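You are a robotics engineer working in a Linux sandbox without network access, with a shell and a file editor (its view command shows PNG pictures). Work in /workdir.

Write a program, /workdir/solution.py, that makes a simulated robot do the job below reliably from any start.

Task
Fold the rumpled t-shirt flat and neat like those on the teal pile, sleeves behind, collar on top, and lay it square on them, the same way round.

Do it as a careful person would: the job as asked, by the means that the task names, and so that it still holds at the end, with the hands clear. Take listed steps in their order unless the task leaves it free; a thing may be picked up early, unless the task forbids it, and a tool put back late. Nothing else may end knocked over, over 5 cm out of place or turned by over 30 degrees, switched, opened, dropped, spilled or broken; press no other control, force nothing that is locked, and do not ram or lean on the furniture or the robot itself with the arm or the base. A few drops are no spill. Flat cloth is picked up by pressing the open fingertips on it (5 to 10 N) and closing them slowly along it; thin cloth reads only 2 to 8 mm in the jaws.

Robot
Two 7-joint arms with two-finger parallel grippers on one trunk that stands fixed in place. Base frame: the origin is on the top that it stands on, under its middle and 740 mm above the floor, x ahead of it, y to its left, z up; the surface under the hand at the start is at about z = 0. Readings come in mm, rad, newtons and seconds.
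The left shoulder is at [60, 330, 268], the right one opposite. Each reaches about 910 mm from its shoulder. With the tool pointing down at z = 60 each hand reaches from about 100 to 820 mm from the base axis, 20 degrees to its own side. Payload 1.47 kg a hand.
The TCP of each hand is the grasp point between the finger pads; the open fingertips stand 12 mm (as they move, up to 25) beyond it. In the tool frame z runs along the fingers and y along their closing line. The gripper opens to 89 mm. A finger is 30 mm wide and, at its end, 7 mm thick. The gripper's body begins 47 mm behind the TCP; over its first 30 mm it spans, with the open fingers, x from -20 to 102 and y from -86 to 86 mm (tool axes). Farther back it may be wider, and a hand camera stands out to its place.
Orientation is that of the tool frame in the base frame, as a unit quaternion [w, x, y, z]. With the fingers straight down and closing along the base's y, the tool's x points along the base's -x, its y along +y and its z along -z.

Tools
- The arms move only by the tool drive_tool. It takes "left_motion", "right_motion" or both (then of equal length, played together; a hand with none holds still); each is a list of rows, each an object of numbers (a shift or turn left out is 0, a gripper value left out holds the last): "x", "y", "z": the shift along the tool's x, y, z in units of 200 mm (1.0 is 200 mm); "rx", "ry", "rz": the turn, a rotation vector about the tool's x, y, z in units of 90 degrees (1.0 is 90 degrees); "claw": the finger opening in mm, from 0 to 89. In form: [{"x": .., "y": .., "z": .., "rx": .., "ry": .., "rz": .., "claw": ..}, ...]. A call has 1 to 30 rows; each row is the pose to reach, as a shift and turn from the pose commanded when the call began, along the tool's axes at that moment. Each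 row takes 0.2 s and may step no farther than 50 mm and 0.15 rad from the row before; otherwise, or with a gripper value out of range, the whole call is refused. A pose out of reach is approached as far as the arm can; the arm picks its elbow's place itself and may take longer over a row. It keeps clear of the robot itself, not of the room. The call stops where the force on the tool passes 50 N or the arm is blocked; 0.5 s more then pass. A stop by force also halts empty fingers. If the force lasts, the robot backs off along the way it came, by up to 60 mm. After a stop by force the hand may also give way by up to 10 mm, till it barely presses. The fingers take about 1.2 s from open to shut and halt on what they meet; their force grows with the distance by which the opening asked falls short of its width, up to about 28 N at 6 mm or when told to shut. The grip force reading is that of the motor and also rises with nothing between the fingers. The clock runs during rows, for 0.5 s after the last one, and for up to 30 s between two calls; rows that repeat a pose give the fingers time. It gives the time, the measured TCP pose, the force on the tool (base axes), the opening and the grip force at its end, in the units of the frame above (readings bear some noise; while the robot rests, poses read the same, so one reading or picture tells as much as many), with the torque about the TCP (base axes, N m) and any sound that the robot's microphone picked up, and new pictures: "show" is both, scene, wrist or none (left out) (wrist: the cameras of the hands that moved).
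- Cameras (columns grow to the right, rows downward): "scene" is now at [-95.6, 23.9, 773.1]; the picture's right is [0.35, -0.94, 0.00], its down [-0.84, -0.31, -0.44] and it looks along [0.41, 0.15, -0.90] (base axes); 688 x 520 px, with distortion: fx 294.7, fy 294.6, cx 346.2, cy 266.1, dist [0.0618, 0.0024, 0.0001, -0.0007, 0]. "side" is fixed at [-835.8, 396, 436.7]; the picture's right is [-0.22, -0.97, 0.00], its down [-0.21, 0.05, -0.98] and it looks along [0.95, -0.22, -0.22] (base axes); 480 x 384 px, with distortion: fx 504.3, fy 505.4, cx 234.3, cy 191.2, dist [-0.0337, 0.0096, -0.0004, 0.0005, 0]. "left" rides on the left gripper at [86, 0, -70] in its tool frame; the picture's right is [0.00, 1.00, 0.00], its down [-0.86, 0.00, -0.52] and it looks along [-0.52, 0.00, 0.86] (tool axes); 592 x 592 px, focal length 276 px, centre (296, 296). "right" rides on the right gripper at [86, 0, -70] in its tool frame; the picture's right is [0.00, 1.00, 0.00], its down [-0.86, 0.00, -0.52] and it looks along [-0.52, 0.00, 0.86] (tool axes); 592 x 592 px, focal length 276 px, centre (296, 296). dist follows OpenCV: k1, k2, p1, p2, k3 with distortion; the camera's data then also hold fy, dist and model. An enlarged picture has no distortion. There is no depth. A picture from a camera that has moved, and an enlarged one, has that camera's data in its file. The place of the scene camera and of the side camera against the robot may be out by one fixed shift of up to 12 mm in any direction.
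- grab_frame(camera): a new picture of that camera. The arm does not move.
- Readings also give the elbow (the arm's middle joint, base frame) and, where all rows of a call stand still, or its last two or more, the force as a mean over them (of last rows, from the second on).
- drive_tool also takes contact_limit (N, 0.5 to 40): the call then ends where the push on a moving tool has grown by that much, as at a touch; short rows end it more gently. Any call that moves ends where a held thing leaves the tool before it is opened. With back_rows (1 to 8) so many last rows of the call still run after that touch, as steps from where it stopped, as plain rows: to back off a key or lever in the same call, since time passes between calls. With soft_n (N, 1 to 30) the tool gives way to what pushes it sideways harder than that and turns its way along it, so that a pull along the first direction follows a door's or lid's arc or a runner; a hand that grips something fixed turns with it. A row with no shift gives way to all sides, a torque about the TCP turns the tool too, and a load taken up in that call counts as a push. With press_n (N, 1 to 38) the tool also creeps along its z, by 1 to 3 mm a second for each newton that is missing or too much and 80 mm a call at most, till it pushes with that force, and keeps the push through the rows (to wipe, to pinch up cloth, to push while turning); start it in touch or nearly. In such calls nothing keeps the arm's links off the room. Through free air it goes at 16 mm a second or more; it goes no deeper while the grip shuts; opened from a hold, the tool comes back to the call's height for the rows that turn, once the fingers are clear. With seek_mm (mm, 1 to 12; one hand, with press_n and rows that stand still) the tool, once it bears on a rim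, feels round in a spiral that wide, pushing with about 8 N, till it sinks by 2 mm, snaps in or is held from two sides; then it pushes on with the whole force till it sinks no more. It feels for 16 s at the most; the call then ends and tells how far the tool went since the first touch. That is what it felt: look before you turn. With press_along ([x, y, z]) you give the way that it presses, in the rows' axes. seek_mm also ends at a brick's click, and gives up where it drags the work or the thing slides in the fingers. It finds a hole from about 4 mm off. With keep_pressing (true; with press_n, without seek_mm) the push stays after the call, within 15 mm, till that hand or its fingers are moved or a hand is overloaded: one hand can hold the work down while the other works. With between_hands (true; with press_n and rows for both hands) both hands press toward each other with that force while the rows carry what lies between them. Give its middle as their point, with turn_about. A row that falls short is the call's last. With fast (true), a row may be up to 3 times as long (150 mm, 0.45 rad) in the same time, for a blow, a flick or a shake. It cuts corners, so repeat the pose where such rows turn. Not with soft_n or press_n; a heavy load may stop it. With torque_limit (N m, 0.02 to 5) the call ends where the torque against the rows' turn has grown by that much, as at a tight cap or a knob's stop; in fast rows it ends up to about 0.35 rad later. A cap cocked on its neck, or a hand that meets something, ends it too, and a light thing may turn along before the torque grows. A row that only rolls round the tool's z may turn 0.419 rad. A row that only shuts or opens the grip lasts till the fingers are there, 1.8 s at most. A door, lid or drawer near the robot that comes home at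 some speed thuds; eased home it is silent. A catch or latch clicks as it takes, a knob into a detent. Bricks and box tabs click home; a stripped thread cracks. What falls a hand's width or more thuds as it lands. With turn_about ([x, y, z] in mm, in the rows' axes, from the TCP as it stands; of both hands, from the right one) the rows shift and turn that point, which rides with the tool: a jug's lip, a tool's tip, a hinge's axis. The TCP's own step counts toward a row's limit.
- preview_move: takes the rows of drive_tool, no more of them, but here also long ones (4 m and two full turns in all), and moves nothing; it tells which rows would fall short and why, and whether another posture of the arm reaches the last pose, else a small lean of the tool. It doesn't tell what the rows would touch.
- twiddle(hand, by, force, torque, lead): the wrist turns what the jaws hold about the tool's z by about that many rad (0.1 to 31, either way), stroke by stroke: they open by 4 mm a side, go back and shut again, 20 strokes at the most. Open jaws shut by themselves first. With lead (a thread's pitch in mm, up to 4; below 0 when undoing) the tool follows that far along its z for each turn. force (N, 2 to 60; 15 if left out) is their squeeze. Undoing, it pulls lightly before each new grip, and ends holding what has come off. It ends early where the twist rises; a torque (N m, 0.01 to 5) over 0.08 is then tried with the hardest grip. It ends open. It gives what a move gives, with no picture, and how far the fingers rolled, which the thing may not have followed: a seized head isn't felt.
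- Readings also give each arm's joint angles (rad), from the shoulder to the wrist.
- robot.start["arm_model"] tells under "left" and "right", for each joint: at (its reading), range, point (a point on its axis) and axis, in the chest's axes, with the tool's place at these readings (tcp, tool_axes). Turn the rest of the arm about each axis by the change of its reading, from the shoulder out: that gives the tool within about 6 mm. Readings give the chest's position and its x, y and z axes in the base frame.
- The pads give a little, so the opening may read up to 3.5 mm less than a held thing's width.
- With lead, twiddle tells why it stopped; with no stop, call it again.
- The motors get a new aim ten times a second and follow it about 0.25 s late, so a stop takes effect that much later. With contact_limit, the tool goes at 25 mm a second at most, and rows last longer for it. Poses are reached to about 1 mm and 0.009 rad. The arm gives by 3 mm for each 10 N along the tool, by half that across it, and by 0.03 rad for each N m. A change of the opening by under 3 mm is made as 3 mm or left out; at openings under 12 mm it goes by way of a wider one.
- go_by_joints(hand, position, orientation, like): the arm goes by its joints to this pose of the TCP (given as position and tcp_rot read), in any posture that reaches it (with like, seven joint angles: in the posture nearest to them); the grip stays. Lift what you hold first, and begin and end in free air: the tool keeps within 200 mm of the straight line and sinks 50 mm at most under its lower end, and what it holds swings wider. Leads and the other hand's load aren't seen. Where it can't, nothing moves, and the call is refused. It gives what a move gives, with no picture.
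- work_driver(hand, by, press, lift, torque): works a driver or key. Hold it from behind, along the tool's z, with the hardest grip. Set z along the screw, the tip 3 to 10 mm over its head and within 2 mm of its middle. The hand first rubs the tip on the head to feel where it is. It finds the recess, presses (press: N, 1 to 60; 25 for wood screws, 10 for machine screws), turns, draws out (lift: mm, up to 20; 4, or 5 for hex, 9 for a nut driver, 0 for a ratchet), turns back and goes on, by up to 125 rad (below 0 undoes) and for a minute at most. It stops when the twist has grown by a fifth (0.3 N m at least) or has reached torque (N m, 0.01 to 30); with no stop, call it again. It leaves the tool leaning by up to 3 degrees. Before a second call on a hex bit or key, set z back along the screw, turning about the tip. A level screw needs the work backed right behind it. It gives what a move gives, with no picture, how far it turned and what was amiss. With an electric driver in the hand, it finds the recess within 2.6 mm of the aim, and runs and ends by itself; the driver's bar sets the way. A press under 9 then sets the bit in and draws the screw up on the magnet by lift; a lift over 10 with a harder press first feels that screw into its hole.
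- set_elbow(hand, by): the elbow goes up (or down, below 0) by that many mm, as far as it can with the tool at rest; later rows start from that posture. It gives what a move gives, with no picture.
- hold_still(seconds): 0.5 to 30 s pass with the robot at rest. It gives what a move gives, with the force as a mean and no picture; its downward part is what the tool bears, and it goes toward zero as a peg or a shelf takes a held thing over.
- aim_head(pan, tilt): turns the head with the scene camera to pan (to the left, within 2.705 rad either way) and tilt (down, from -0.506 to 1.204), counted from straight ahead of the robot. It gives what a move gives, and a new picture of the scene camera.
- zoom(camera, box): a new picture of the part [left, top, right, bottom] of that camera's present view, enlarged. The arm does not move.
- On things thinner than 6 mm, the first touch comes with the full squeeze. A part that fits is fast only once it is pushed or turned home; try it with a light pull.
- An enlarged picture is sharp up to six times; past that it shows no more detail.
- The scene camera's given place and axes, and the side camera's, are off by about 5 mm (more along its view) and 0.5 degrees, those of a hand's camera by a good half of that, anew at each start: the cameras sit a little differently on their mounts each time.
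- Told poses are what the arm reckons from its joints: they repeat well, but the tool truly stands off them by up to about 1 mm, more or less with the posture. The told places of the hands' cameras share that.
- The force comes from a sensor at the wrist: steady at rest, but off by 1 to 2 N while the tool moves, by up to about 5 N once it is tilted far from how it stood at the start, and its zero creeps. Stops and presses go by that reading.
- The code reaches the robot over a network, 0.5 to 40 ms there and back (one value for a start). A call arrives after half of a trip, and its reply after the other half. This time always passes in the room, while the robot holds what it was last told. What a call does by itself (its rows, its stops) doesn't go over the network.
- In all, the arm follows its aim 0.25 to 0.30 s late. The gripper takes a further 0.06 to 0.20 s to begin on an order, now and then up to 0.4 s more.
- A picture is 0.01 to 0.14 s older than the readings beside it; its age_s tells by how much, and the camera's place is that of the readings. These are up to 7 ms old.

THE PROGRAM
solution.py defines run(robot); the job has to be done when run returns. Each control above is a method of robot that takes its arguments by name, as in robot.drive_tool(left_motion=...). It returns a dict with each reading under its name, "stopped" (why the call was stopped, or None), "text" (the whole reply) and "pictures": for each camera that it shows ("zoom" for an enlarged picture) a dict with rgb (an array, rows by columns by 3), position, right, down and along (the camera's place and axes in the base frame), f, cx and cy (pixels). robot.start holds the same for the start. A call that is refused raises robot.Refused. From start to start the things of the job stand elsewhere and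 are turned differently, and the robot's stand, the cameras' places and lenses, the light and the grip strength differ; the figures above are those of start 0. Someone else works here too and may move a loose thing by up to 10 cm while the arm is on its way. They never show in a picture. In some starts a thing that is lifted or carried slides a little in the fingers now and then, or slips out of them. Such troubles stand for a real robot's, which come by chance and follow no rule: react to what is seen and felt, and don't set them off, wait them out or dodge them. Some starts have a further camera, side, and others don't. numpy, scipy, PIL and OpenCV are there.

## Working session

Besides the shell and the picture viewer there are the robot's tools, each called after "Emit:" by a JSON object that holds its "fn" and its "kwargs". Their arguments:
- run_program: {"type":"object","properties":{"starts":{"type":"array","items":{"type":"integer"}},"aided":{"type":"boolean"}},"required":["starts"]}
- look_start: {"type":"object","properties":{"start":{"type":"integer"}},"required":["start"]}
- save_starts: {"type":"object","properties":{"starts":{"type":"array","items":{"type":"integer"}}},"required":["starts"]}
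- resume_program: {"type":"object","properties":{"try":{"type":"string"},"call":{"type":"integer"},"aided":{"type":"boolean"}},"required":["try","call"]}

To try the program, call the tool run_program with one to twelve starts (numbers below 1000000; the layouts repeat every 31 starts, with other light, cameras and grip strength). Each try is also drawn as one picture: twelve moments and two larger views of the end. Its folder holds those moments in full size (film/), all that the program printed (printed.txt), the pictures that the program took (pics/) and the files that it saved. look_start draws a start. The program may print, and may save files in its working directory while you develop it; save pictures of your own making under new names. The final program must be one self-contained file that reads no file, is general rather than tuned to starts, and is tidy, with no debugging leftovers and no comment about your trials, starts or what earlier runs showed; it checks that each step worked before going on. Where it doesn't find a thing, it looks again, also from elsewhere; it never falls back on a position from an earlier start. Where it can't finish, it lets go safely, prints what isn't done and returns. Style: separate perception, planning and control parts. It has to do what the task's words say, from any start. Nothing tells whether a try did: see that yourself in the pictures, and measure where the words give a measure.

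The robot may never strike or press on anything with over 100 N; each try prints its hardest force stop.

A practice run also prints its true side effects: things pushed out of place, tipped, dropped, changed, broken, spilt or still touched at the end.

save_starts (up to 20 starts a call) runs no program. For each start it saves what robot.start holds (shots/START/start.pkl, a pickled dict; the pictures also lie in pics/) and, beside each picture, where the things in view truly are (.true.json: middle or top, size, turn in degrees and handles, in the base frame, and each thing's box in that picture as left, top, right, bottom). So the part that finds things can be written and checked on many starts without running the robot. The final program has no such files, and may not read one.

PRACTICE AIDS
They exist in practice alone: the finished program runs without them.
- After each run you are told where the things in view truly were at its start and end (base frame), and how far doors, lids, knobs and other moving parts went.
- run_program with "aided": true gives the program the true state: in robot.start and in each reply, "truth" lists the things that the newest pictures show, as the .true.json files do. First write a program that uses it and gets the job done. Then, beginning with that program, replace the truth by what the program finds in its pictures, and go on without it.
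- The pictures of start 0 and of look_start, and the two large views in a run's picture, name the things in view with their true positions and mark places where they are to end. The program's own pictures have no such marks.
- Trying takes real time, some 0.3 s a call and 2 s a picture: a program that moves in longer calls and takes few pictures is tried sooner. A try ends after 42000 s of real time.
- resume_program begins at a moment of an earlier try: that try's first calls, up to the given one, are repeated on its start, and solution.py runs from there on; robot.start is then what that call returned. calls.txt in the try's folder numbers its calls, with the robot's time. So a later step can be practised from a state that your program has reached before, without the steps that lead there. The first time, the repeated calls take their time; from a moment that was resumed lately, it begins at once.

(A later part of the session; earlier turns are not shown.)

View /workdir/view/b.png

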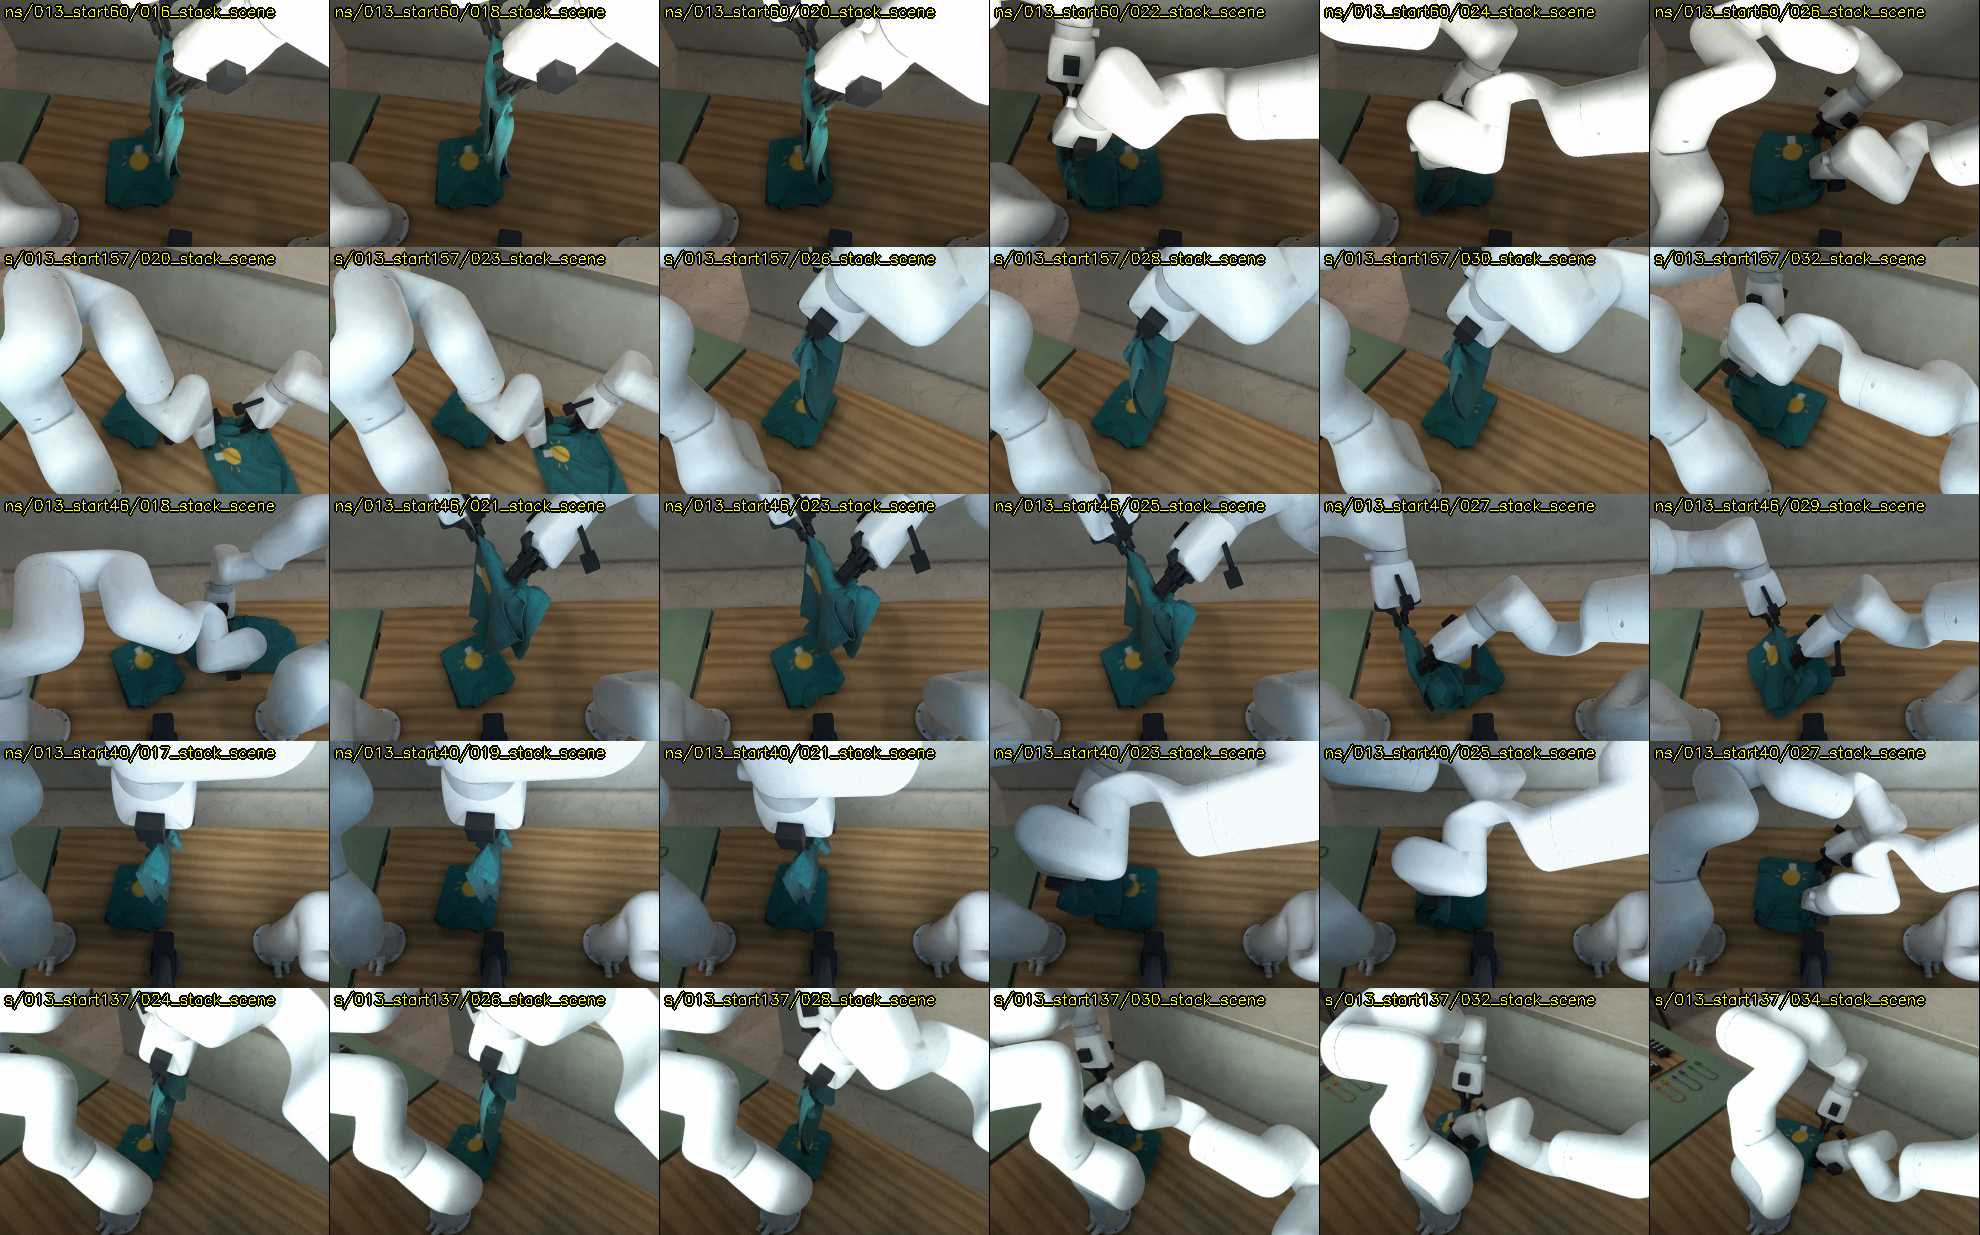

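```bash
cd /workdir; ls; wc -l src/*; cat build.sh; cat src/a_head.py
```

```text
build.sh
cmd
dev
exp
old
pics
runs
shots
sim
solution.py
src
start0
tools
view
   80 src/a_head.py
  355 src/b_sight.py
  381 src/c_arms.py
  286 src/d_errands.py
  381 src/e_control.py
 1483 total
#!/bin/bash
# build.sh out [overlay files...]
out=$1; shift; cd /workdir; cat src/*.py "$@" > $out
"""Fold a rumpled t-shirt and lay it on the pile of folded ones.

The shirt is opened out by hanging it from its corners till its shoulders can be
pinched.  Held by them it is laid down folded in half, front up.  Both hands then
pinch it along one side's fold line and lay it on the pile in a zigzag, which tucks
both sides and sleeves underneath.  A look after every step decides the next one.

Lengths are in mm and angles in degrees (joint angles in rad), in the base frame.
"""
import contextlib
import itertools
from dataclasses import dataclass, replace

import cv2
import numpy as np
from scipy import ndimage
from scipy.spatial import cKDTree
from scipy.spatial.transform import Rotation

HANDS = ("left", "right")
OTHER = {"left": "right", "right": "left"}
SIDE = {"left": 1, "right": -1}


# ======================================================================= geometry

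def vec(*values):
    return np.array(values, float)


def norm(v):
    return np.linalg.norm(v, axis=-1)


def unit(v):
    v = np.asarray(v, float)
    return v / np.maximum(norm(v), 1e-9)[..., None]


def toward(heading):
    return vec(np.cos(np.radians(heading)), np.sin(np.radians(heading)))


def heading_of(v):
    v = np.asarray(v)
    return np.degrees(np.arctan2(v[..., 1], v[..., 0]))


def wrap(angle):
    return (angle + 180) % 360 - 180


def raised(points, z):
    """The same places on the table, at height z."""
    points = np.asarray(points, float)[..., :2]
    return np.concatenate([points, np.full(points.shape[:-1] + (1,), float(z))], -1)


def rectangle(ahead, aside, step=25):
    """Points that cover the ranges ahead x aside."""
    ticks = [np.linspace(a, b, int(abs(b - a) / step) + 2) for a, b in (ahead, aside)]
    return np.array(list(itertools.product(*ticks)))


@dataclass
class Frame:
    """A place and a heading on the table; local points are (ahead, to the left)."""
    origin: np.ndarray
    heading: float

    def axes(self):
        return np.array([toward(self.heading), toward(self.heading + 90)])

    def world(self, local):
        return self.origin + np.asarray(local, float) @ self.axes()

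    def local(self, points):
        return (np.asarray(points)[..., :2] - self.origin) @ self.axes().T
```

```bash
cd /workdir; cat src/b_sight.py
```

```text
# ===================================================================== the garment

# A folded shirt's own frame has its origin in the middle, and the collar ahead.
PACK_LENGTH, PACK_WIDTH = 222, 186
PILE_TOP = 42
PILE_OUTLINE = [(95, 0), (98, 28), (105, 48), (95, 59), (84, 87), (-97, 82), (-108, 68), (-110, 0)]
PILE_PRINT = vec(-26, 0)

# Half of the open shirt's upper edge, from the middle of the collar.
NECK_OUTLINE = [(0, 0), (3, 30), (12, 52), (0, 64), (-27, 140)]
BODY_WIDTH, BODY_LENGTH, SLEEVE_SPAN = 320, 412, 526
SHOULDER_SPAN, HEM_SPAN, FOLD_SPAN = 250, 272, 245      # between the two hands' pinches
PRINT_RADIUS, PRINT_TO_FOLD = 28, 76


# ====================================================================== perception

CELL = 2                # size of a cell in the maps of the table
MAP_CORNER = vec(-100, -900)
GRID = MAP_CORNER + CELL * np.moveaxis(np.indices((400, 900)), 0, -1)
NUDGES = np.array(list(itertools.product((0, -1, 1), (0, -1, 1), (0, -0.6, 0.6))))


def pixels(picture, points):
    """Where points of the base frame show in a picture."""
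    rays = points - picture["position"]
    depth = np.maximum(rays @ picture["along"], 1)
    return np.stack([picture["f"] * (rays @ picture[axis]) / depth + picture[centre] - 0.5
                     for axis, centre in (("right", "cx"), ("down", "cy"))], -1)


def sample(layer, points):
    """The values of a map at places on the table."""
    cells = np.round((np.asarray(points) - MAP_CORNER) / CELL).astype(int)
    return layer[tuple(np.clip(cells[..., i], 0, layer.shape[i] - 1) for i in (0, 1))]


def hull_mask(points):
    """The cells within the convex hull of the points."""
    cells = np.round((points - MAP_CORNER) / CELL).astype(np.int32)[:, ::-1].copy()
    return cv2.fillConvexPoly(np.zeros(GRID.shape[:2], np.uint8), cv2.convexHull(cells), 1) > 0


def depth_inside(mask):
    """How far each cell lies inside the mask."""
    return CELL * cv2.distanceTransform(mask.astype(np.uint8), cv2.DIST_L2, 5)


def blobs(mask, least_area):
    """The connected parts of a mask, largest first."""
    count, labels, stats, _ = cv2.connectedComponentsWithStats(mask.astype(np.uint8))
    areas = stats[:, cv2.CC_STAT_AREA]
    return [labels == i for i in sorted(range(1, count), key=lambda i: -areas[i]) if areas[i] >= least_area]


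def straight_line(points, least_length):
    """The line through most of the points as a frame, or None if they cover too little of it."""
    if len(points) < 20:
        return None
    pairs = itertools.combinations(points[np.linspace(0, len(points) - 1, 12).astype(int)], 2)
    on = max((np.abs(Frame(a, heading_of(b - a)).local(points)[:, 1]) < 4 for a, b in pairs), key=np.sum)
    middle = points[on].mean(0)
    line = Frame(middle, heading_of(np.linalg.svd(points[on] - middle, full_matrices=False)[2][0]))
    covered = 10 * len(np.unique(line.local(points[on])[:, 0] // 10))
    return line if covered >= least_length else None


def sort_colours(rgb):
    """Masks of the cloth, the wooden top and the print on the cloth."""
    smooth = cv2.GaussianBlur(np.ascontiguousarray(rgb), (0, 0), 0.7).astype(np.float32)
    chroma = smooth / (smooth.sum(2, keepdims=True) + 12)
    r, g, b = chroma.transpose(2, 0, 1)
    teal = (np.minimum(g, 1.15 * b) - r > 0.11) & (g > 0.72 * b)
    teal = ndimage.binary_dilation(ndimage.binary_opening(teal), iterations=2, mask=g > r + 0.02)
    wood = (r - b > 0.13) & (r - g > 0.03)
    if wood.any():
        wood &= g - b < np.median((g - b)[wood]) + 0.055
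    ink = np.zeros_like(teal)
    for hole in blobs(ndimage.binary_fill_holes(teal) & ~teal, 1):
        if wood[hole].mean() < 0.5:
            ink |= hole
    return teal | ink, wood & ~ink, ink & (r > b + 0.1)


def colours_at(picture, points):
    """The masks of sort_colours at a grid of points in the base frame."""
    places = pixels(picture, points).astype(np.float32)
    return [cv2.remap(mask.astype(np.float32), places, None, cv2.INTER_LINEAR) > 0.5
            for mask in sort_colours(picture["rgb"])]


def pile_points(pile, margin):
    half = vec(PACK_LENGTH, PACK_WIDTH) / 2 + margin
    return pile.world(rectangle((-half[0], half[0]), (-half[1], half[1]), 10))


class View:
    """What pictures show on a level plane, as maps; a known pile is blanked out."""

    def __init__(self, pictures, height, pile=None):
        self.cloth, self.wood, self.ink = (np.zeros(GRID.shape[:2], bool) for _ in range(3))
        for picture in pictures:
            cloth, wood, ink = colours_at(picture, raised(GRID, height))
            if pile is not None:
                eye, foot = np.array(picture["position"]), pile_points(pile, 10)
                top = eye[:2] + (foot - eye[:2]) * (eye[2] - height) / (eye[2] - PILE_TOP)
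                cloth &= ~hull_mask(np.r_[foot, top])
            self.cloth |= cloth
            self.wood |= wood
            self.ink |= ink & cloth
        self.cloth &= ~self.wood

    def prints(self):
        """The cells of each print in view."""
        return [GRID[blob] for blob in blobs(self.ink, 800 / CELL ** 2)]

    def bare(self, points):
        """Whether the wood shows at places that ought to be covered."""
        return len(points) > 0 and sample(self.wood, points).mean() > 0.04


class Outline:
    """The edge of cloth regions, as far as it stands against the wood."""

    def __init__(self, regions, wood):
        points, normals, bearings = [], [], []
        for region in regions:
            contour = max(cv2.findContours(region.astype(np.uint8), cv2.RETR_EXTERNAL,
                                           cv2.CHAIN_APPROX_NONE)[0], key=len)
            edge = ndimage.gaussian_filter1d(MAP_CORNER + CELL * contour[:, 0, ::-1], 1, 0, mode="wrap")
            near, far = (unit(np.roll(edge, k, 0) - np.roll(edge, -k, 0)) @ [[0, 1], [-1, 0]] for k in (3, 22))
            outward = 1 if sample(region, edge + 5 * near).mean() < 0.5 else -1
            points.append(edge + outward * near * CELL / 2)
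            normals.append(outward * near)
            bearings.append(heading_of(outward * far))
        self.points, self.normals, self.bearings = map(np.concatenate, (points, normals, bearings))
        self.seen = sample(depth_inside(~wood), self.points) < 14

    def seeds(self):
        """Frames all along the edge, heading outward."""
        return np.c_[self.points, self.bearings][::2]

    def fit(self, half_shape, seeds):
        """The frame in which a symmetric shape lies best on the edge, and its misfit."""
        corners = np.array(half_shape, float)
        sides = [(np.linspace(a, b, int(norm(b - a) / 7) + 2)[1:], unit(b - a) @ [[0, -1], [1, 0]])
                 for a, b in zip(corners, corners[1:])]
        shape = np.concatenate([np.c_[run, np.tile(normal, (len(run), 1))] for run, normal in sides])
        shape = np.r_[shape, shape * (1, -1, 1, -1)]
        spots, normals = shape[:, 0] + 1j * shape[:, 1], shape[:, 2] + 1j * shape[:, 3]
        tree = cKDTree(np.c_[self.points, 10 * self.normals])

        def misfit(poses):
            turn = np.exp(1j * np.radians(poses[..., 2:]))
            at, facing = poses[..., :1] + 1j * poses[..., 1:2] + turn * spots, 10 * turn * normals
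            apart = tree.query(np.stack([at.real, at.imag, facing.real, facing.imag], -1),
                               distance_upper_bound=20)[0]
            return np.minimum(apart, 20).mean(-1)

        poses = seeds[np.argsort(misfit(seeds))[:10]]
        for step in (6, 6, 4, 4, 2, 2, 1, 1, 0.5):
            tries = poses[:, None] + step * NUDGES
            poses = tries[np.arange(len(poses)), misfit(tries).argmin(1)]
        best = poses[misfit(poses).argmin()]
        return Frame(best[:2], wrap(best[2])), misfit(best)

    def nearest(self, place):
        return self.points[norm(self.points - place).argmin()]

    def facing(self, heading):
        """The points at which the edge faces this way."""
        return self.points[self.normals @ toward(heading) > 0.85]


def find_table(view):
    """The cells of the wooden top."""
    wood = ndimage.binary_opening(view.wood, iterations=4)
    parts = blobs(wood | ndimage.binary_dilation(view.cloth, iterations=4), 1)
    return hull_mask(GRID[parts[0] & wood]) if parts and (parts[0] & wood).any() else None


def find_pile(pictures, height=PILE_TOP - 5):
    """The frame of the pile's top shirt, told by its print and its outline, or None."""
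    view = View(pictures, height)
    regions, found = blobs(view.cloth, 8000 / CELL ** 2), []
    for middle in [cells.mean(0) for cells in view.prints() if regions]:
        seeds = np.array([(*(middle - PILE_PRINT[0] * toward(h)), h) for h in range(0, 360, 6)])
        frame, misfit = Outline(regions, view.wood).fit(PILE_OUTLINE, seeds)
        if misfit < 11 and norm(frame.local(middle) - PILE_PRINT) < 20:
            found.append((misfit, frame))
    return min(found, key=lambda f: f[0])[1] if found else None


class Shirt:
    """The loose shirt as it lies on the table."""

    def __init__(self, view, region, table):
        self.view, self.region, self.table, self.cells = view, region, table, GRID[region]
        self.outline = Outline([region], view.wood)
        self.middle = (self.cells.min(0) + self.cells.max(0)) / 2
        self.core = GRID[depth_inside(region) > 20]

    @classmethod
    def find(cls, pictures, table, pile):
        view = View(pictures, 4, pile)
        regions = [r for r in blobs(view.cloth, 4000 / CELL ** 2) if table[r].mean() > 0.3]
        return cls(view, regions[0], table) if regions else None

    def inward(self, point, depth):
        """A place so far inside the edge point, and the heading in which that sticks out."""
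        out = unit(point - self.cells[norm(self.cells - point) < 45].mean(0))
        return point - depth * out, heading_of(out)

    def hidden(self):
        """The points of the outline that lie on the table and were not seen against it."""
        return self.outline.points[~self.outline.seen & (sample(depth_inside(self.table), self.outline.points) > 15)]

    def covers(self, frame, ahead, aside):
        return sample(self.region, frame.world(rectangle(ahead, aside, 10))).mean() > 0.96

    def corners(self):
        """Where along the outline parts stick out, the most pointed first."""
        edge, found = self.outline.points, []
        bulk = cKDTree(self.cells[::4]).query_ball_point(edge, 45, return_length=True) * 4 * CELL ** 2
        for i in np.argsort(bulk):
            if bulk[i] < 2500 and all(norm(edge[i] - edge[k]) > 60 for k in found):
                found.append(i)
        return found

    def tips(self):
        """Places to hang the shirt from, the pointed and outlying ones first."""
        edge, tips = self.outline.points[self.outline.seen], []
        bulk = cKDTree(self.cells[::4]).query_ball_point(edge, 45, return_length=True) * 4 * CELL ** 2
        for point in edge[np.argsort(bulk / 20 - norm(edge - self.cells.mean(0)))]:
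            if all(norm(point - other) > 70 for other in tips):
                tips.append(point)
        return tips[:6]

    def ends(self):
        """The two places on the edge that lie farthest apart."""
        edge = self.outline.points[::2]
        apart = norm(edge[:, None] - edge)
        return edge[list(np.unravel_index(apart.argmax(), apart.shape))]

    def shoulders(self):
        """Where to pinch the shoulders, if the collar's shape shows in the outline."""
        neck, misfit = self.outline.fit(NECK_OUTLINE, self.outline.seeds())
        if misfit > 4.2 or not self.covers(neck, (-90, -45), (-90, 90)):
            return None
        ahead = np.interp(SHOULDER_SPAN / 2, *np.array(NECK_OUTLINE).T[::-1])
        edges = [self.outline.nearest(neck.world((ahead, side * SHOULDER_SPAN / 2))) for side in (1, -1)]
        return np.array(edges) - 14 * toward(neck.heading)

    def hem(self):
        """Where to pinch the hem: a straight edge that leaves a long one at a square corner."""
        edge, ends, found = self.outline.points, self.ends(), []
        for a, b in itertools.permutations(self.corners(), 2):
            length = norm(edge[a] - edge[b])
            if not 185 < length < BODY_WIDTH + 10:
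                continue
            way = 1 if (b - a) % len(edge) < len(edge) / 2 else -1
            run = edge[(a + way * np.arange(way * (b - a) % len(edge))) % len(edge)]
            back = edge[(a - way * np.arange(5, 90)) % len(edge)]
            line = straight_line(run[norm(run - edge[a]) < 0.66 * length], 0.45 * length)
            side = straight_line(back, 120)
            if line is None or side is None:
                continue
            aslant = abs(wrap(2 * (line.heading - side.heading) - 180)) / 2
            dents = line.local(run[8:])[:, 1] * np.sign(line.local(side.origin)[1])
            if aslant < 28 and -56 < dents.min() and dents.max() < 16:
                doubt = aslant + 2 * dents.max() - dents.min() / 3 + 15 * (norm(ends - edge[b]).min() > 35)
                square = edge[a] + 20 * unit(line.origin - edge[a]) + 11 * unit(side.origin - edge[a])
                found.append((doubt, [square, self.inward(edge[b], 24)[0]]))
        return np.array(min(found, key=lambda f: f[0])[1]) if found else None

    def body(self, heading):
        """The frame on the middle line of a shirt that lies open with its collar about this way."""
        guess, sides = Frame(self.cells.mean(0), heading), []
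        for side in (1, -1):
            points = self.outline.facing(heading + 90 * side)
            sides.append(straight_line(points[np.abs(guess.local(points)[:, 1] - side * 155) < 40], 70))
        if not all(sides):
            return None
        turns = [wrap(2 * (line.heading - heading)) / 2 for line in sides]
        body = Frame((sides[0].origin + sides[1].origin) / 2, heading + np.mean(turns))
        width = body.local(sides[0].origin)[1] - body.local(sides[1].origin)[1]
        return body if abs(turns[0] - turns[1]) < 20 and -45 < width - BODY_WIDTH < 20 else None

    def print_in(self, frame):
        """The print's middle in a frame that heads to the collar, told by its lower rim."""
        for cells in map(frame.local, self.view.prints()):
            rim = np.percentile(cells[:, 0], 1)
            return vec(rim + PRINT_RADIUS, np.median(cells[cells[:, 0] < rim + PRINT_RADIUS, 1]))
        return None

    def fold_line(self, body):
        """The frame on the line about which to halve the open shirt, if its front is up."""
        middle = self.print_in(body)
        if middle is None or abs(middle[1]) > 30:
            return None
        fold = Frame(body.world((middle[0] - PRINT_TO_FOLD, middle[1] / 2)), body.heading)
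        return fold if self.covers(fold, (-30, 50), (-130, 130)) else None

    def end_places(self, body, end, span):
        """Where to pinch the open shirt at its collar end (1) or its hem (-1)."""
        cells, places = body.local(GRID[self.region & self.table]), []
        for aside in (span / 2, -span / 2):
            strip = cells[np.abs(cells[:, 1] - aside) < 4, 0]
            if not len(strip):
                return None
            places.append((end * ((end * strip).max() - 15), aside))
        return body.world(places)

    def pack(self, heading):
        """The frame of the shirt if it lies neatly halved, front up, with its collar about this way."""
        fold = straight_line(self.outline.facing(heading + 180), 170)
        if fold is None:
            return None
        frame = Frame(fold.origin, heading + wrap(2 * (fold.heading - 90 - heading)) / 2)
        middle, cells = self.print_in(frame), frame.local(self.cells)
        if middle is None:
            return None
        length = cells[np.abs(cells[:, 1] - middle[1]) < 70, 0].max()
        pack = Frame(frame.world((length / 2, middle[1])), frame.heading)
        neat = abs(length - PACK_LENGTH) < 22 and abs(middle[0] - length / 2 - PILE_PRINT[0]) < 22
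        return pack if neat and self.covers(pack, (-90, 60), (-135, 135)) else None


def hanging(picture, left, right):
    """How far the shirt hangs down between two points, and whether it shows its whole back."""
    across, down = np.meshgrid(np.linspace(0.1, 0.9, 50), np.arange(30, BODY_LENGTH + 15, 4))
    cloth, _, ink = colours_at(picture, left + across[..., None] * (right - left) - down[..., None] * vec(0, 0, 1))
    length = max(down[cloth.mean(1) > 0.2, 0], default=BODY_LENGTH)
    return max(length, 300), cloth[down < 325].mean() > 0.97 and ink.sum() < 20


class Stack:
    """The pile with the folded shirt on it."""

    def __init__(self, picture, near):
        self.view = View([picture], PILE_TOP + 10)
        regions = [GRID[region] for region in blobs(self.view.cloth, 20000 / CELL ** 2)]
        self.cells = min(regions, key=lambda cells: norm(cells.mean(0) - near), default=None)

    def faults(self, pile):
        """What is wrong with the shirt, in words."""
        if self.cells is None:
            return ["it is not to be seen"]
        faults = []
        if (np.abs(pile.local(self.cells)).max(0) > vec(PACK_LENGTH, PACK_WIDTH) / 2 + 18).any():
            faults.append("it sticks out over the pile")
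        if not any(norm(pile.local(cells.mean(0)) - PILE_PRINT) < 20 for cells in self.view.prints()):
            faults.append("its front is not on top in the middle")
        return faults
```

```bash
cd /workdir; cat src/c_arms.py
```

```text
# ================================================================ planning: the arms

FINGERTIP = 25          # from the TCP to the tips of the shut fingers
ROOM_X = (-170, 625)    # the arms keep between these, clear of the walls
SAFE_GAP = 20           # least clearance of a planned move
MOST_SAG = 60           # of an elbow, before it is raised again
TRIES_PER_ROUTE = 5
ROLLS = np.arange(-60, 61, 15)
PITCHES = vec(-42, -24, -12, 0, 12, 24, 42)
LEANS = np.array(list(itertools.product(ROLLS, PITCHES)), float)

# The mast of the head and its foot, as balls.
MAST = np.array([(-150 * f, 0, 780 * f) for f in np.linspace(0, 0.9, 14)]
                + [(x, 0, 70) for x in (30, 55, 80)])
MAST_RADIUS = 18

# The balls that stand for an arm, from its column to its fingertips.
HAND_BALLS = np.array([(0, 0, -247, 40), (0, 0, -200, 40), (0, 0, -155, 40), (0, 0, -110, 42),
                       (0, 25, -75, 28), (0, -25, -75, 28), (86, 0, -85, 24), (55, 0, -110, 18),
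                       (-45, 0, -120, 22), (0, 30, -28, 20), (0, -30, -28, 20), (0, 0, 5, 16)], float)
RADII = np.r_[[78] * 4, [72] * 2, [52] * 4, [48] * 2, [45] * 5, [40] * 2, HAND_BALLS[:, 3]]
TRUNK, LIMB, HAND = slice(0, 8), slice(6, None), slice(17, None)


def tool_axes(heading, roll, pitch, flip):
    """Tool orientations whose fingers close across the heading.

    Roll swings the fingertips to the left of the heading, pitch swings them against
    it; the camera lies along the heading, or opposite if flipped.
    """
    angles = np.stack(np.broadcast_arrays(heading, roll, pitch), -1)
    down = np.diag([-1.0, 1, -1] if flip else [1.0, -1, -1])
    return Rotation.from_euler("ZXY", angles, degrees=True).as_matrix() @ down


class Arm:
    """Kinematics and shape of one arm; every method takes a batch of postures."""

    def __init__(self, start, hand):
        model, chest = start["arm_model"][hand], np.array(start["chest position"], float)
        self.zero, self.limits = np.array(model["at"]), np.array(model["range"])
        self.points, self.axes = np.array(model["point"]) + chest, unit(model["axis"])
        self.tcp = np.array(model["tcp"]) + chest
        self.tool = Rotation.from_matrix(np.array(model["tool_axes"]).T).as_matrix()
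        self.skews = [np.cross(np.eye(3), axis) for axis in self.axes]
        self.shoulder = self.points[0]
        self.to_elbow = np.sign(self.axes[4] @ (self.points[3] - self.points[4]))
        self.roll_sense = -np.sign(self.axes[6] @ self.tool[:, 2])

    def forward(self, q):
        """TCP, tool axes, and the point and axis of each joint."""
        turn, shift = np.broadcast_to(np.eye(3), (len(q), 3, 3)), np.zeros((len(q), 3))
        points, axes = [], []
        for i, skew in enumerate(self.skews):
            points.append(turn @ self.points[i] + shift)
            axes.append(turn @ self.axes[i])
            angle = (q[:, i] - self.zero[i])[:, None, None]
            turn = turn @ (np.eye(3) + np.sin(angle) * skew + (1 - np.cos(angle)) * (skew @ skew))
            shift = points[-1] - turn @ self.points[i]
        return turn @ self.tcp + shift, turn @ self.tool, np.stack(points, 1), np.stack(axes, 1)

    def solve(self, tcp, tool, q, steps, elbow_up):
        """Joint angles that reach the poses from q, and by how far they miss.

        Without elbow_up the joints take the least motion, as the robot's own do.
        """
        spare = np.broadcast_to(0.03 * elbow_up * np.eye(7)[2][:, None], (len(q), 7, 1))
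        for _ in range(steps):
            at, axes, points, joints = self.forward(q)
            twist = 0.5 * np.cross(axes, tool, axis=1).sum(2)
            error = np.concatenate([(tcp - at) / 300, twist, -0.03 * q[:, 2:3]], 1)
            jacobian = np.concatenate([np.cross(joints, at[:, None] - points) / 300, joints, spare], 2)
            step = np.linalg.solve(jacobian @ jacobian.transpose(0, 2, 1) + 1e-4 * np.eye(7),
                                   jacobian @ error[..., None])[..., 0]
            step *= np.minimum(1, 0.4 / (np.abs(step).max(1, keepdims=True) + 1e-9))
            q = np.clip(q + step, self.limits[:, 0] + 0.05, self.limits[:, 1] - 0.05)
        at, axes = self.forward(q)[:2]
        return q, norm(tcp - at) + 200 * np.linalg.norm(tool - axes, axis=(1, 2))

    def reach(self, tcp, tool, wrist=None):
        """Elbow-up postures; wrist is the camera's heading counted from the arm's own."""
        bearing = heading_of(tcp - 200 * tool[:, :, 2] - self.shoulder)
        if wrist is None:
            wrist = wrap(heading_of(tool[:, :, 0]) - bearing)
        q = np.tile(vec(0, -0.2, 0, 1.9, 0, 1.4, 0), (len(tcp), 1))
        q[:, 0] = np.radians(bearing) * np.sign(self.axes[0, 2])
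        q[:, 6] = np.radians(wrist) * self.roll_sense
        return self.solve(tcp, tool, q, 14, True)

    def elbow_sag(self, q):
        """How far the elbow stands aside from its highest place."""
        points = self.forward(q[None])[2][0] - self.shoulder
        return abs(points[3] @ unit(np.cross(points[4], (0, 0, 1))))

    def straightened(self, a, b, splits=3):
        """Postures from a to b between which the tool keeps near the straight line."""
        tcp, tool = self.forward(np.array([a, (a + b) / 2, b]))[:2]
        between = (tcp[0] + tcp[2]) / 2
        if norm(tcp[1] - between) < 45 or not splits:
            return [a, b]
        q, miss = self.solve(between[None], tool[1:2], (a + b)[None] / 2, 10, True)
        if miss[0] > 3:
            return [a, b]
        return self.straightened(a, q[0], splits - 1) + self.straightened(q[0], b, splits - 1)[1:]

    def balls(self, q):
        tcp, tool, points, axes = self.forward(q)
        shoulder, wrist, elbow = points[:, 0], points[:, 4], (points[:, 2] + points[:, 3]) / 2
        centres = ([shoulder * (1, 1, f) for f in (0.15, 0.4, 0.65, 0.9)]
                   + [shoulder + axes[:, 1] * d for d in (-35, 35)]
                   + [shoulder + (points[:, 2] - shoulder) * f for f in (0.25, 0.5, 0.75, 1)]
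                   + [elbow + axes[:, 3] * d for d in (-55, 55)]
                   + [wrist + axes[:, 4] * self.to_elbow * d for d in (300, 240, 180, 120, 60)]
                   + [wrist + axes[:, 5] * d for d in (-30, 30)]
                   + [tcp + tool @ ball[:3] for ball in HAND_BALLS])
        return np.stack(centres, 1)


def own_gap(balls):
    """Clearance of an arm from the mast, its own trunk, the walls and the table."""
    mast = norm(balls[:, LIMB, None] - MAST) - RADII[LIMB, None] - MAST_RADIUS
    trunk = norm(balls[:, HAND, None] - balls[:, None, TRUNK]) - RADII[HAND, None] - RADII[TRUNK]
    walls = np.minimum(balls[..., 0] - ROOM_X[0], ROOM_X[1] - balls[..., 0]) - RADII
    table = (balls[..., 2] - RADII)[:, 6:-3] + 10
    return np.min([mast.min((1, 2)), trunk.min((1, 2)), walls.min(1), table.min(1)], 0)


def touches(balls, pile):
    """Whether a hand would touch the pile."""
    hand = balls[:, HAND]
    outside = np.concatenate([np.abs(pile.local(hand)) - vec(PACK_LENGTH, PACK_WIDTH) / 2 - 4,
                              hand[..., 2:] - PILE_TOP], -1)
    return (norm(np.maximum(outside, 0)) < RADII[HAND] + 3).any(1)


def mutual_gaps(left, right):
    """Clearance between each posture of one arm and each of the other."""
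    a, b = (balls.reshape(-1, 3).astype(np.float32) for balls in (left, right))
    squares = (a * a).sum(1)[:, None] + (b * b).sum(1) - 2 * a @ b.T
    apart = np.sqrt(np.maximum(squares, 0)) - np.tile(RADII, len(right)).astype(np.float32)
    apart = apart.reshape(len(left), len(RADII), -1) - RADII[:, None].astype(np.float32)
    return apart.min(1).reshape(len(left), len(right), -1).min(2)


@dataclass
class Stop:
    """A place for the fingertips: of one hand, or of both with the left one gap ahead.

    The fingers close across the heading.  Roll and pitch are (least, best, most).
    """
    centre: np.ndarray
    heading: float
    gap: float = 0
    roll: tuple = (-60, 0, 60)
    pitch: tuple = (-45, 0, 45)

    def tip(self, hand):
        return self.centre + np.r_[toward(self.heading), 0] * SIDE[hand] * self.gap / 2


@dataclass
class Plan:
    """For each stop of a route the hands' (TCP, tool axes) on the way there.

    With them go the joint angles at both ends, and the side of each hand's camera.
    """
    legs: list
    first: dict
    last: dict
    flips: dict


def fill_in(route, hands):
    """The route with stops added between distant ones, and where its own stops lie."""
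    filled, marks = [route[0]], [0]
    for before, stop in zip(route, route[1:]):
        longest = max(norm(stop.tip(h) - before.tip(h)) for h in hands)
        parts = int(max(longest / 130, abs(stop.heading - before.heading) / 30)) + 1
        for f in np.arange(1, parts + 1) / parts:
            filled.append(Stop(*(np.add(a, np.subtract(b, a) * f)
                                 for a, b in zip(vars(before).values(), vars(stop).values()))))
        marks.append(len(filled) - 1)
    return filled, marks


def rows_between(start, goal, stride=47):
    """Poses in steps small enough for one row each, alike in number for both hands."""
    turns = {h: Rotation.from_matrix(start[h][1].T @ goal[h][1]).as_rotvec() for h in goal}
    count = max(int(max(norm(goal[h][0] - start[h][0]) / stride, norm(turns[h]) / 0.14)) + 1 for h in goal)
    return [{h: (start[h][0] + (goal[h][0] - start[h][0]) * f,
                 start[h][1] @ Rotation.from_rotvec(turns[h] * f).as_matrix()) for h in goal}
            for f in np.arange(1, count + 1) / count]


def crowding(gap):
    """The cost of coming this near to something."""
    return np.where(gap < SAFE_GAP, 1e4, (np.maximum(60 - gap, 0) / 10) ** 2)


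def cheapest_leans(costs):
    """The cheapest sequence of leans that changes gradually: (cost, choices or None)."""
    grid = (len(ROLLS), len(PITCHES)) * costs[0].ndim
    totals = [costs[0].reshape(grid)]
    for cost in costs[1:]:
        best = totals[-1]
        for axis in range(len(grid)):
            shape = [5 if a == axis else 1 for a in range(len(grid))]
            best = ndimage.grey_erosion(best, structure=-vec(4, 1, 0, 1, 4).reshape(shape),
                                        mode="constant", cval=1e5)
        totals.append(cost.reshape(grid) + best)
    if totals[-1].min() >= 1e4:
        return np.inf, None
    cells, chosen, change = np.moveaxis(np.indices(grid), 0, -1), [], 0
    for total in totals[::-1]:
        index = np.argmin(total + change)
        steps = np.abs(cells - np.unravel_index(index, grid))
        change = np.where(steps.max(-1) > 2, 1e5, (steps ** 2).sum(-1))
        chosen.append(np.unravel_index(index, costs[0].shape))
    return totals[-1].min(), chosen[::-1]


class Postures:
    """Chooses how the tools lean along a route, so that the arms reach and stay clear."""

    def __init__(self, start):
        self.arms = {h: Arm(start, h) for h in HANDS}
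        self.rest, self.aside = (
            {h: self.arms[h].reach(vec(x, y * SIDE[h], 410)[None], tool_axes(0, 0, 0, 0)[None])[0][0]
             for h in HANDS} for x, y in ((380, 400), (310, 580)))

    def discomfort(self, hand, q, balls):
        """The cost of postures of one arm: for being cramped, and for coming near to things."""
        off_axis = norm((balls[:, HAND][:, :2].mean(1) - self.arms[hand].shoulder)[:, :2]) - 70
        awkward = np.maximum(np.c_[0.45 - q[:, 5], 0.5 - q[:, 3], q[:, 3] - 2.85], 0) @ (15, 20, 20)
        return crowding(np.minimum(own_gap(balls), off_axis)) + awkward

    def options(self, hand, route, flip, pile):
        """For each stop and each lean: its cost, pose, joint angles and balls."""
        arm = self.arms[hand]
        tips, headings = np.array([s.tip(hand) for s in route]), np.array([s.heading for s in route])
        ranges = np.array([(s.roll, s.pitch) for s in route], float)[:, None]
        allowed = ((LEANS > ranges[..., 0] - 5) & (LEANS < ranges[..., 2] + 5)).all(2)
        stop, lean = np.nonzero(allowed)
        tool = tool_axes(headings[stop], *LEANS[lean].T, flip)
        tcp = tips[stop] - FINGERTIP * tool[:, :, 2]
        wrist = headings + 180 * flip - heading_of(tips - arm.shoulder)
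        q, miss = arm.reach(tcp, tool, (wrist + wrap(wrist[0]) - wrist[0])[stop])
        balls = arm.balls(q)
        leaning = ((LEANS[lean] - ranges[stop, 0, :, 1]) / (30, 15)) ** 2
        cost = self.discomfort(hand, q, balls) + leaning.sum(1)
        good = (miss < 1) & (cost < 1e4) & (~touches(balls, pile) if pile else True)
        return [tuple(a[good & (stop == k)] for a in (lean, cost, tcp, tool, q, balls))
                for k in range(len(route))]

    @staticmethod
    def lean_costs(options, idle):
        """For each stop the cost of every choice of leans for the moving hands, or None."""
        tables = []
        for at_stop in zip(*options.values()):
            leans, costs, _, _, _, balls = zip(*at_stop)
            table = np.full((len(LEANS),) * len(leans), 1e5)
            if len(leans) == 2:
                table[np.ix_(*leans)] = costs[0][:, None] + costs[1] + crowding(mutual_gaps(*balls))
            else:
                table[leans[0]] = costs[0] + crowding(mutual_gaps(balls[0], idle)[:, 0])
            if table.min() >= 1e4:
                return None
            tables.append(table)
        return tables

    def least_gap(self, traces):
        """The least clearance while the arms pass through these postures together."""
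        left, right = (self.arms[h].balls(np.array(traces[h])) for h in HANDS)
        apart = norm(left[:, :, None] - right[:, None]) - RADII[:, None] - RADII
        return min(apart.min(), own_gap(left).min(), own_gap(right).min())

    def step(self, row, joints):
        """The joint angles after a row, moved as the robot would; None if it is missed."""
        moved = {h: self.arms[h].solve(tcp[None], tool[None], joints[h][None], 3, False)
                 for h, (tcp, tool) in row.items()}
        if all(miss[0] < 3 for _, miss in moved.values()):
            return {**joints, **{h: q[0] for h, (q, _) in moved.items()}}
        return None

    def sagged(self, hand, q, share=1):
        """Whether an elbow has to be raised, which is sooner where the arm is near to something."""
        sag = self.arms[hand].elbow_sag(q) / (share * MOST_SAG)
        return sag > 1 or (sag > 0.6 and own_gap(self.arms[hand].balls(q[None]))[0] < 2 * SAFE_GAP)

    def rows_till_sag(self, rows, joints):
        """How many of the rows can be driven before an elbow has to be raised."""
        for k, row in enumerate(rows):
            joints = self.step(row, joints)
            if joints and any(self.sagged(h, joints[h]) for h in row):
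                return k + 1
            if joints is None:
                break
        return len(rows)

    def track(self, poses, joints):
        """How many of the poses are reached clear of everything, and the joint angles there."""
        now = {h: [a[0] for a in self.arms[h].forward(joints[h][None])[:2]] for h in poses[0]}
        for k, goal in enumerate(poses):
            trace = [joints]
            for row in rows_between(now, goal):
                trace.append(self.step(row, trace[-1]))
                if trace[-1] is None:
                    return k, joints
                for h, (tcp, tool) in row.items():
                    if self.sagged(h, trace[-1][h]):
                        q = self.arms[h].solve(tcp[None], tool[None], trace[-1][h][None], 8, True)[0]
                        trace.append({**trace[-1], h: q[0]})
            if self.least_gap({h: [t[h] for t in trace] for h in HANDS}) < SAFE_GAP - 5:
                return k, joints
            now, joints = goal, trace[-1]
        return len(poses), joints

    def plan(self, route, hands, joints, pile, flips=None):
        """A checked plan for a route that keeps off the pile if one is given, or None.

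        With flips the hands go on from the given joint angles with their grip as it is.
        Without, they may start in any posture, and joints only tells of an idle arm.
        """
        route, marks = fill_in(route, hands)
        idle = self.arms[OTHER[hands[0]]].balls(joints[OTHER[hands[0]]][None])
        options = {(h, flip): self.options(h, route, flip, pile)
                   for h in hands for flip in ([flips[h]] if flips else (0, 1))}
        options = {key: value for key, value in options.items() if all(len(o[0]) for o in value)}
        found = []
        for keys in itertools.product(*([key for key in options if key[0] == h] for h in hands)):
            costs = self.lean_costs({key[0]: options[key] for key in keys}, idle)
            if costs:
                found.append((*cheapest_leans(costs), keys, costs))
        for _ in range(TRIES_PER_ROUTE):
            found = sorted((f for f in found if f[1]), key=lambda f: f[0])
            if not found:
                break
            _, cells, keys, costs = found[0]
            picks = [{key[0]: [a[options[key][k][0] == lean][0] for a in options[key][k][2:5]]
                      for key, lean in zip(keys, cell)} for k, cell in enumerate(cells)]
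            poses = [{h: tuple(pick[h][:2]) for h in hands} for pick in picks]
            first = joints if flips else {**joints, **{h: picks[0][h][2] for h in hands}}
            reached, last = self.track(poses, first)
            if reached == len(poses):
                return Plan([poses[a + 1:b + 1] for a, b in zip([-1] + marks, marks)], first, last, dict(keys))
            for k in range(max(reached - 1, 0), reached + 1):
                for axis, lean in enumerate(cells[k]):
                    np.moveaxis(costs[k], axis, 0)[lean] += 15
            found[0] = (*cheapest_leans(costs), keys, costs)
        return None

    def swing(self, hand, start, goal, other, need):
        """The postures by which an empty hand swings clear to the goal, or None."""
        arm = self.arms[hand]
        for way in (arm.straightened(start, goal), np.linspace(start, goal, 4)):
            trace = np.concatenate([np.linspace(a, b, 8) for a, b in zip(way, way[1:])])
            heights = arm.forward(trace)[0][:, 2]
            if (heights.min() >= min(130, heights[0] - 5, heights[-1] - 5)
                    and self.least_gap({hand: trace, OTHER[hand]: [other]}) >= need):
                return [(hand, q) for q in way[1:] if np.abs(goal - start).max() > 0.02]
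        return None

    def swings(self, start, goal):
        """Swings (hand, joint angles) that take both empty hands to the goal, or None."""
        postures = [(start[h], self.rest[h], self.aside[h], goal[h]) for h in HANDS]
        need = min(SAFE_GAP - 5, self.least_gap({h: [start[h]] for h in HANDS}) - 5)
        queue, seen = [((0, 0), [])], {(0, 0)}
        for state, done in queue:
            for target, i in itertools.product((3, 1, 2), (0, 1)):
                after = state[:i] + (target,) + state[i + 1:]
                if after not in seen:
                    way = self.swing(HANDS[i], postures[i][state[i]], postures[i][target],
                                     postures[1 - i][state[1 - i]], need)
                    if way is not None:
                        if after == (3, 3):
                            return done + way
                        seen.add(after)
                        queue.append((after, done + way))
        return None
```

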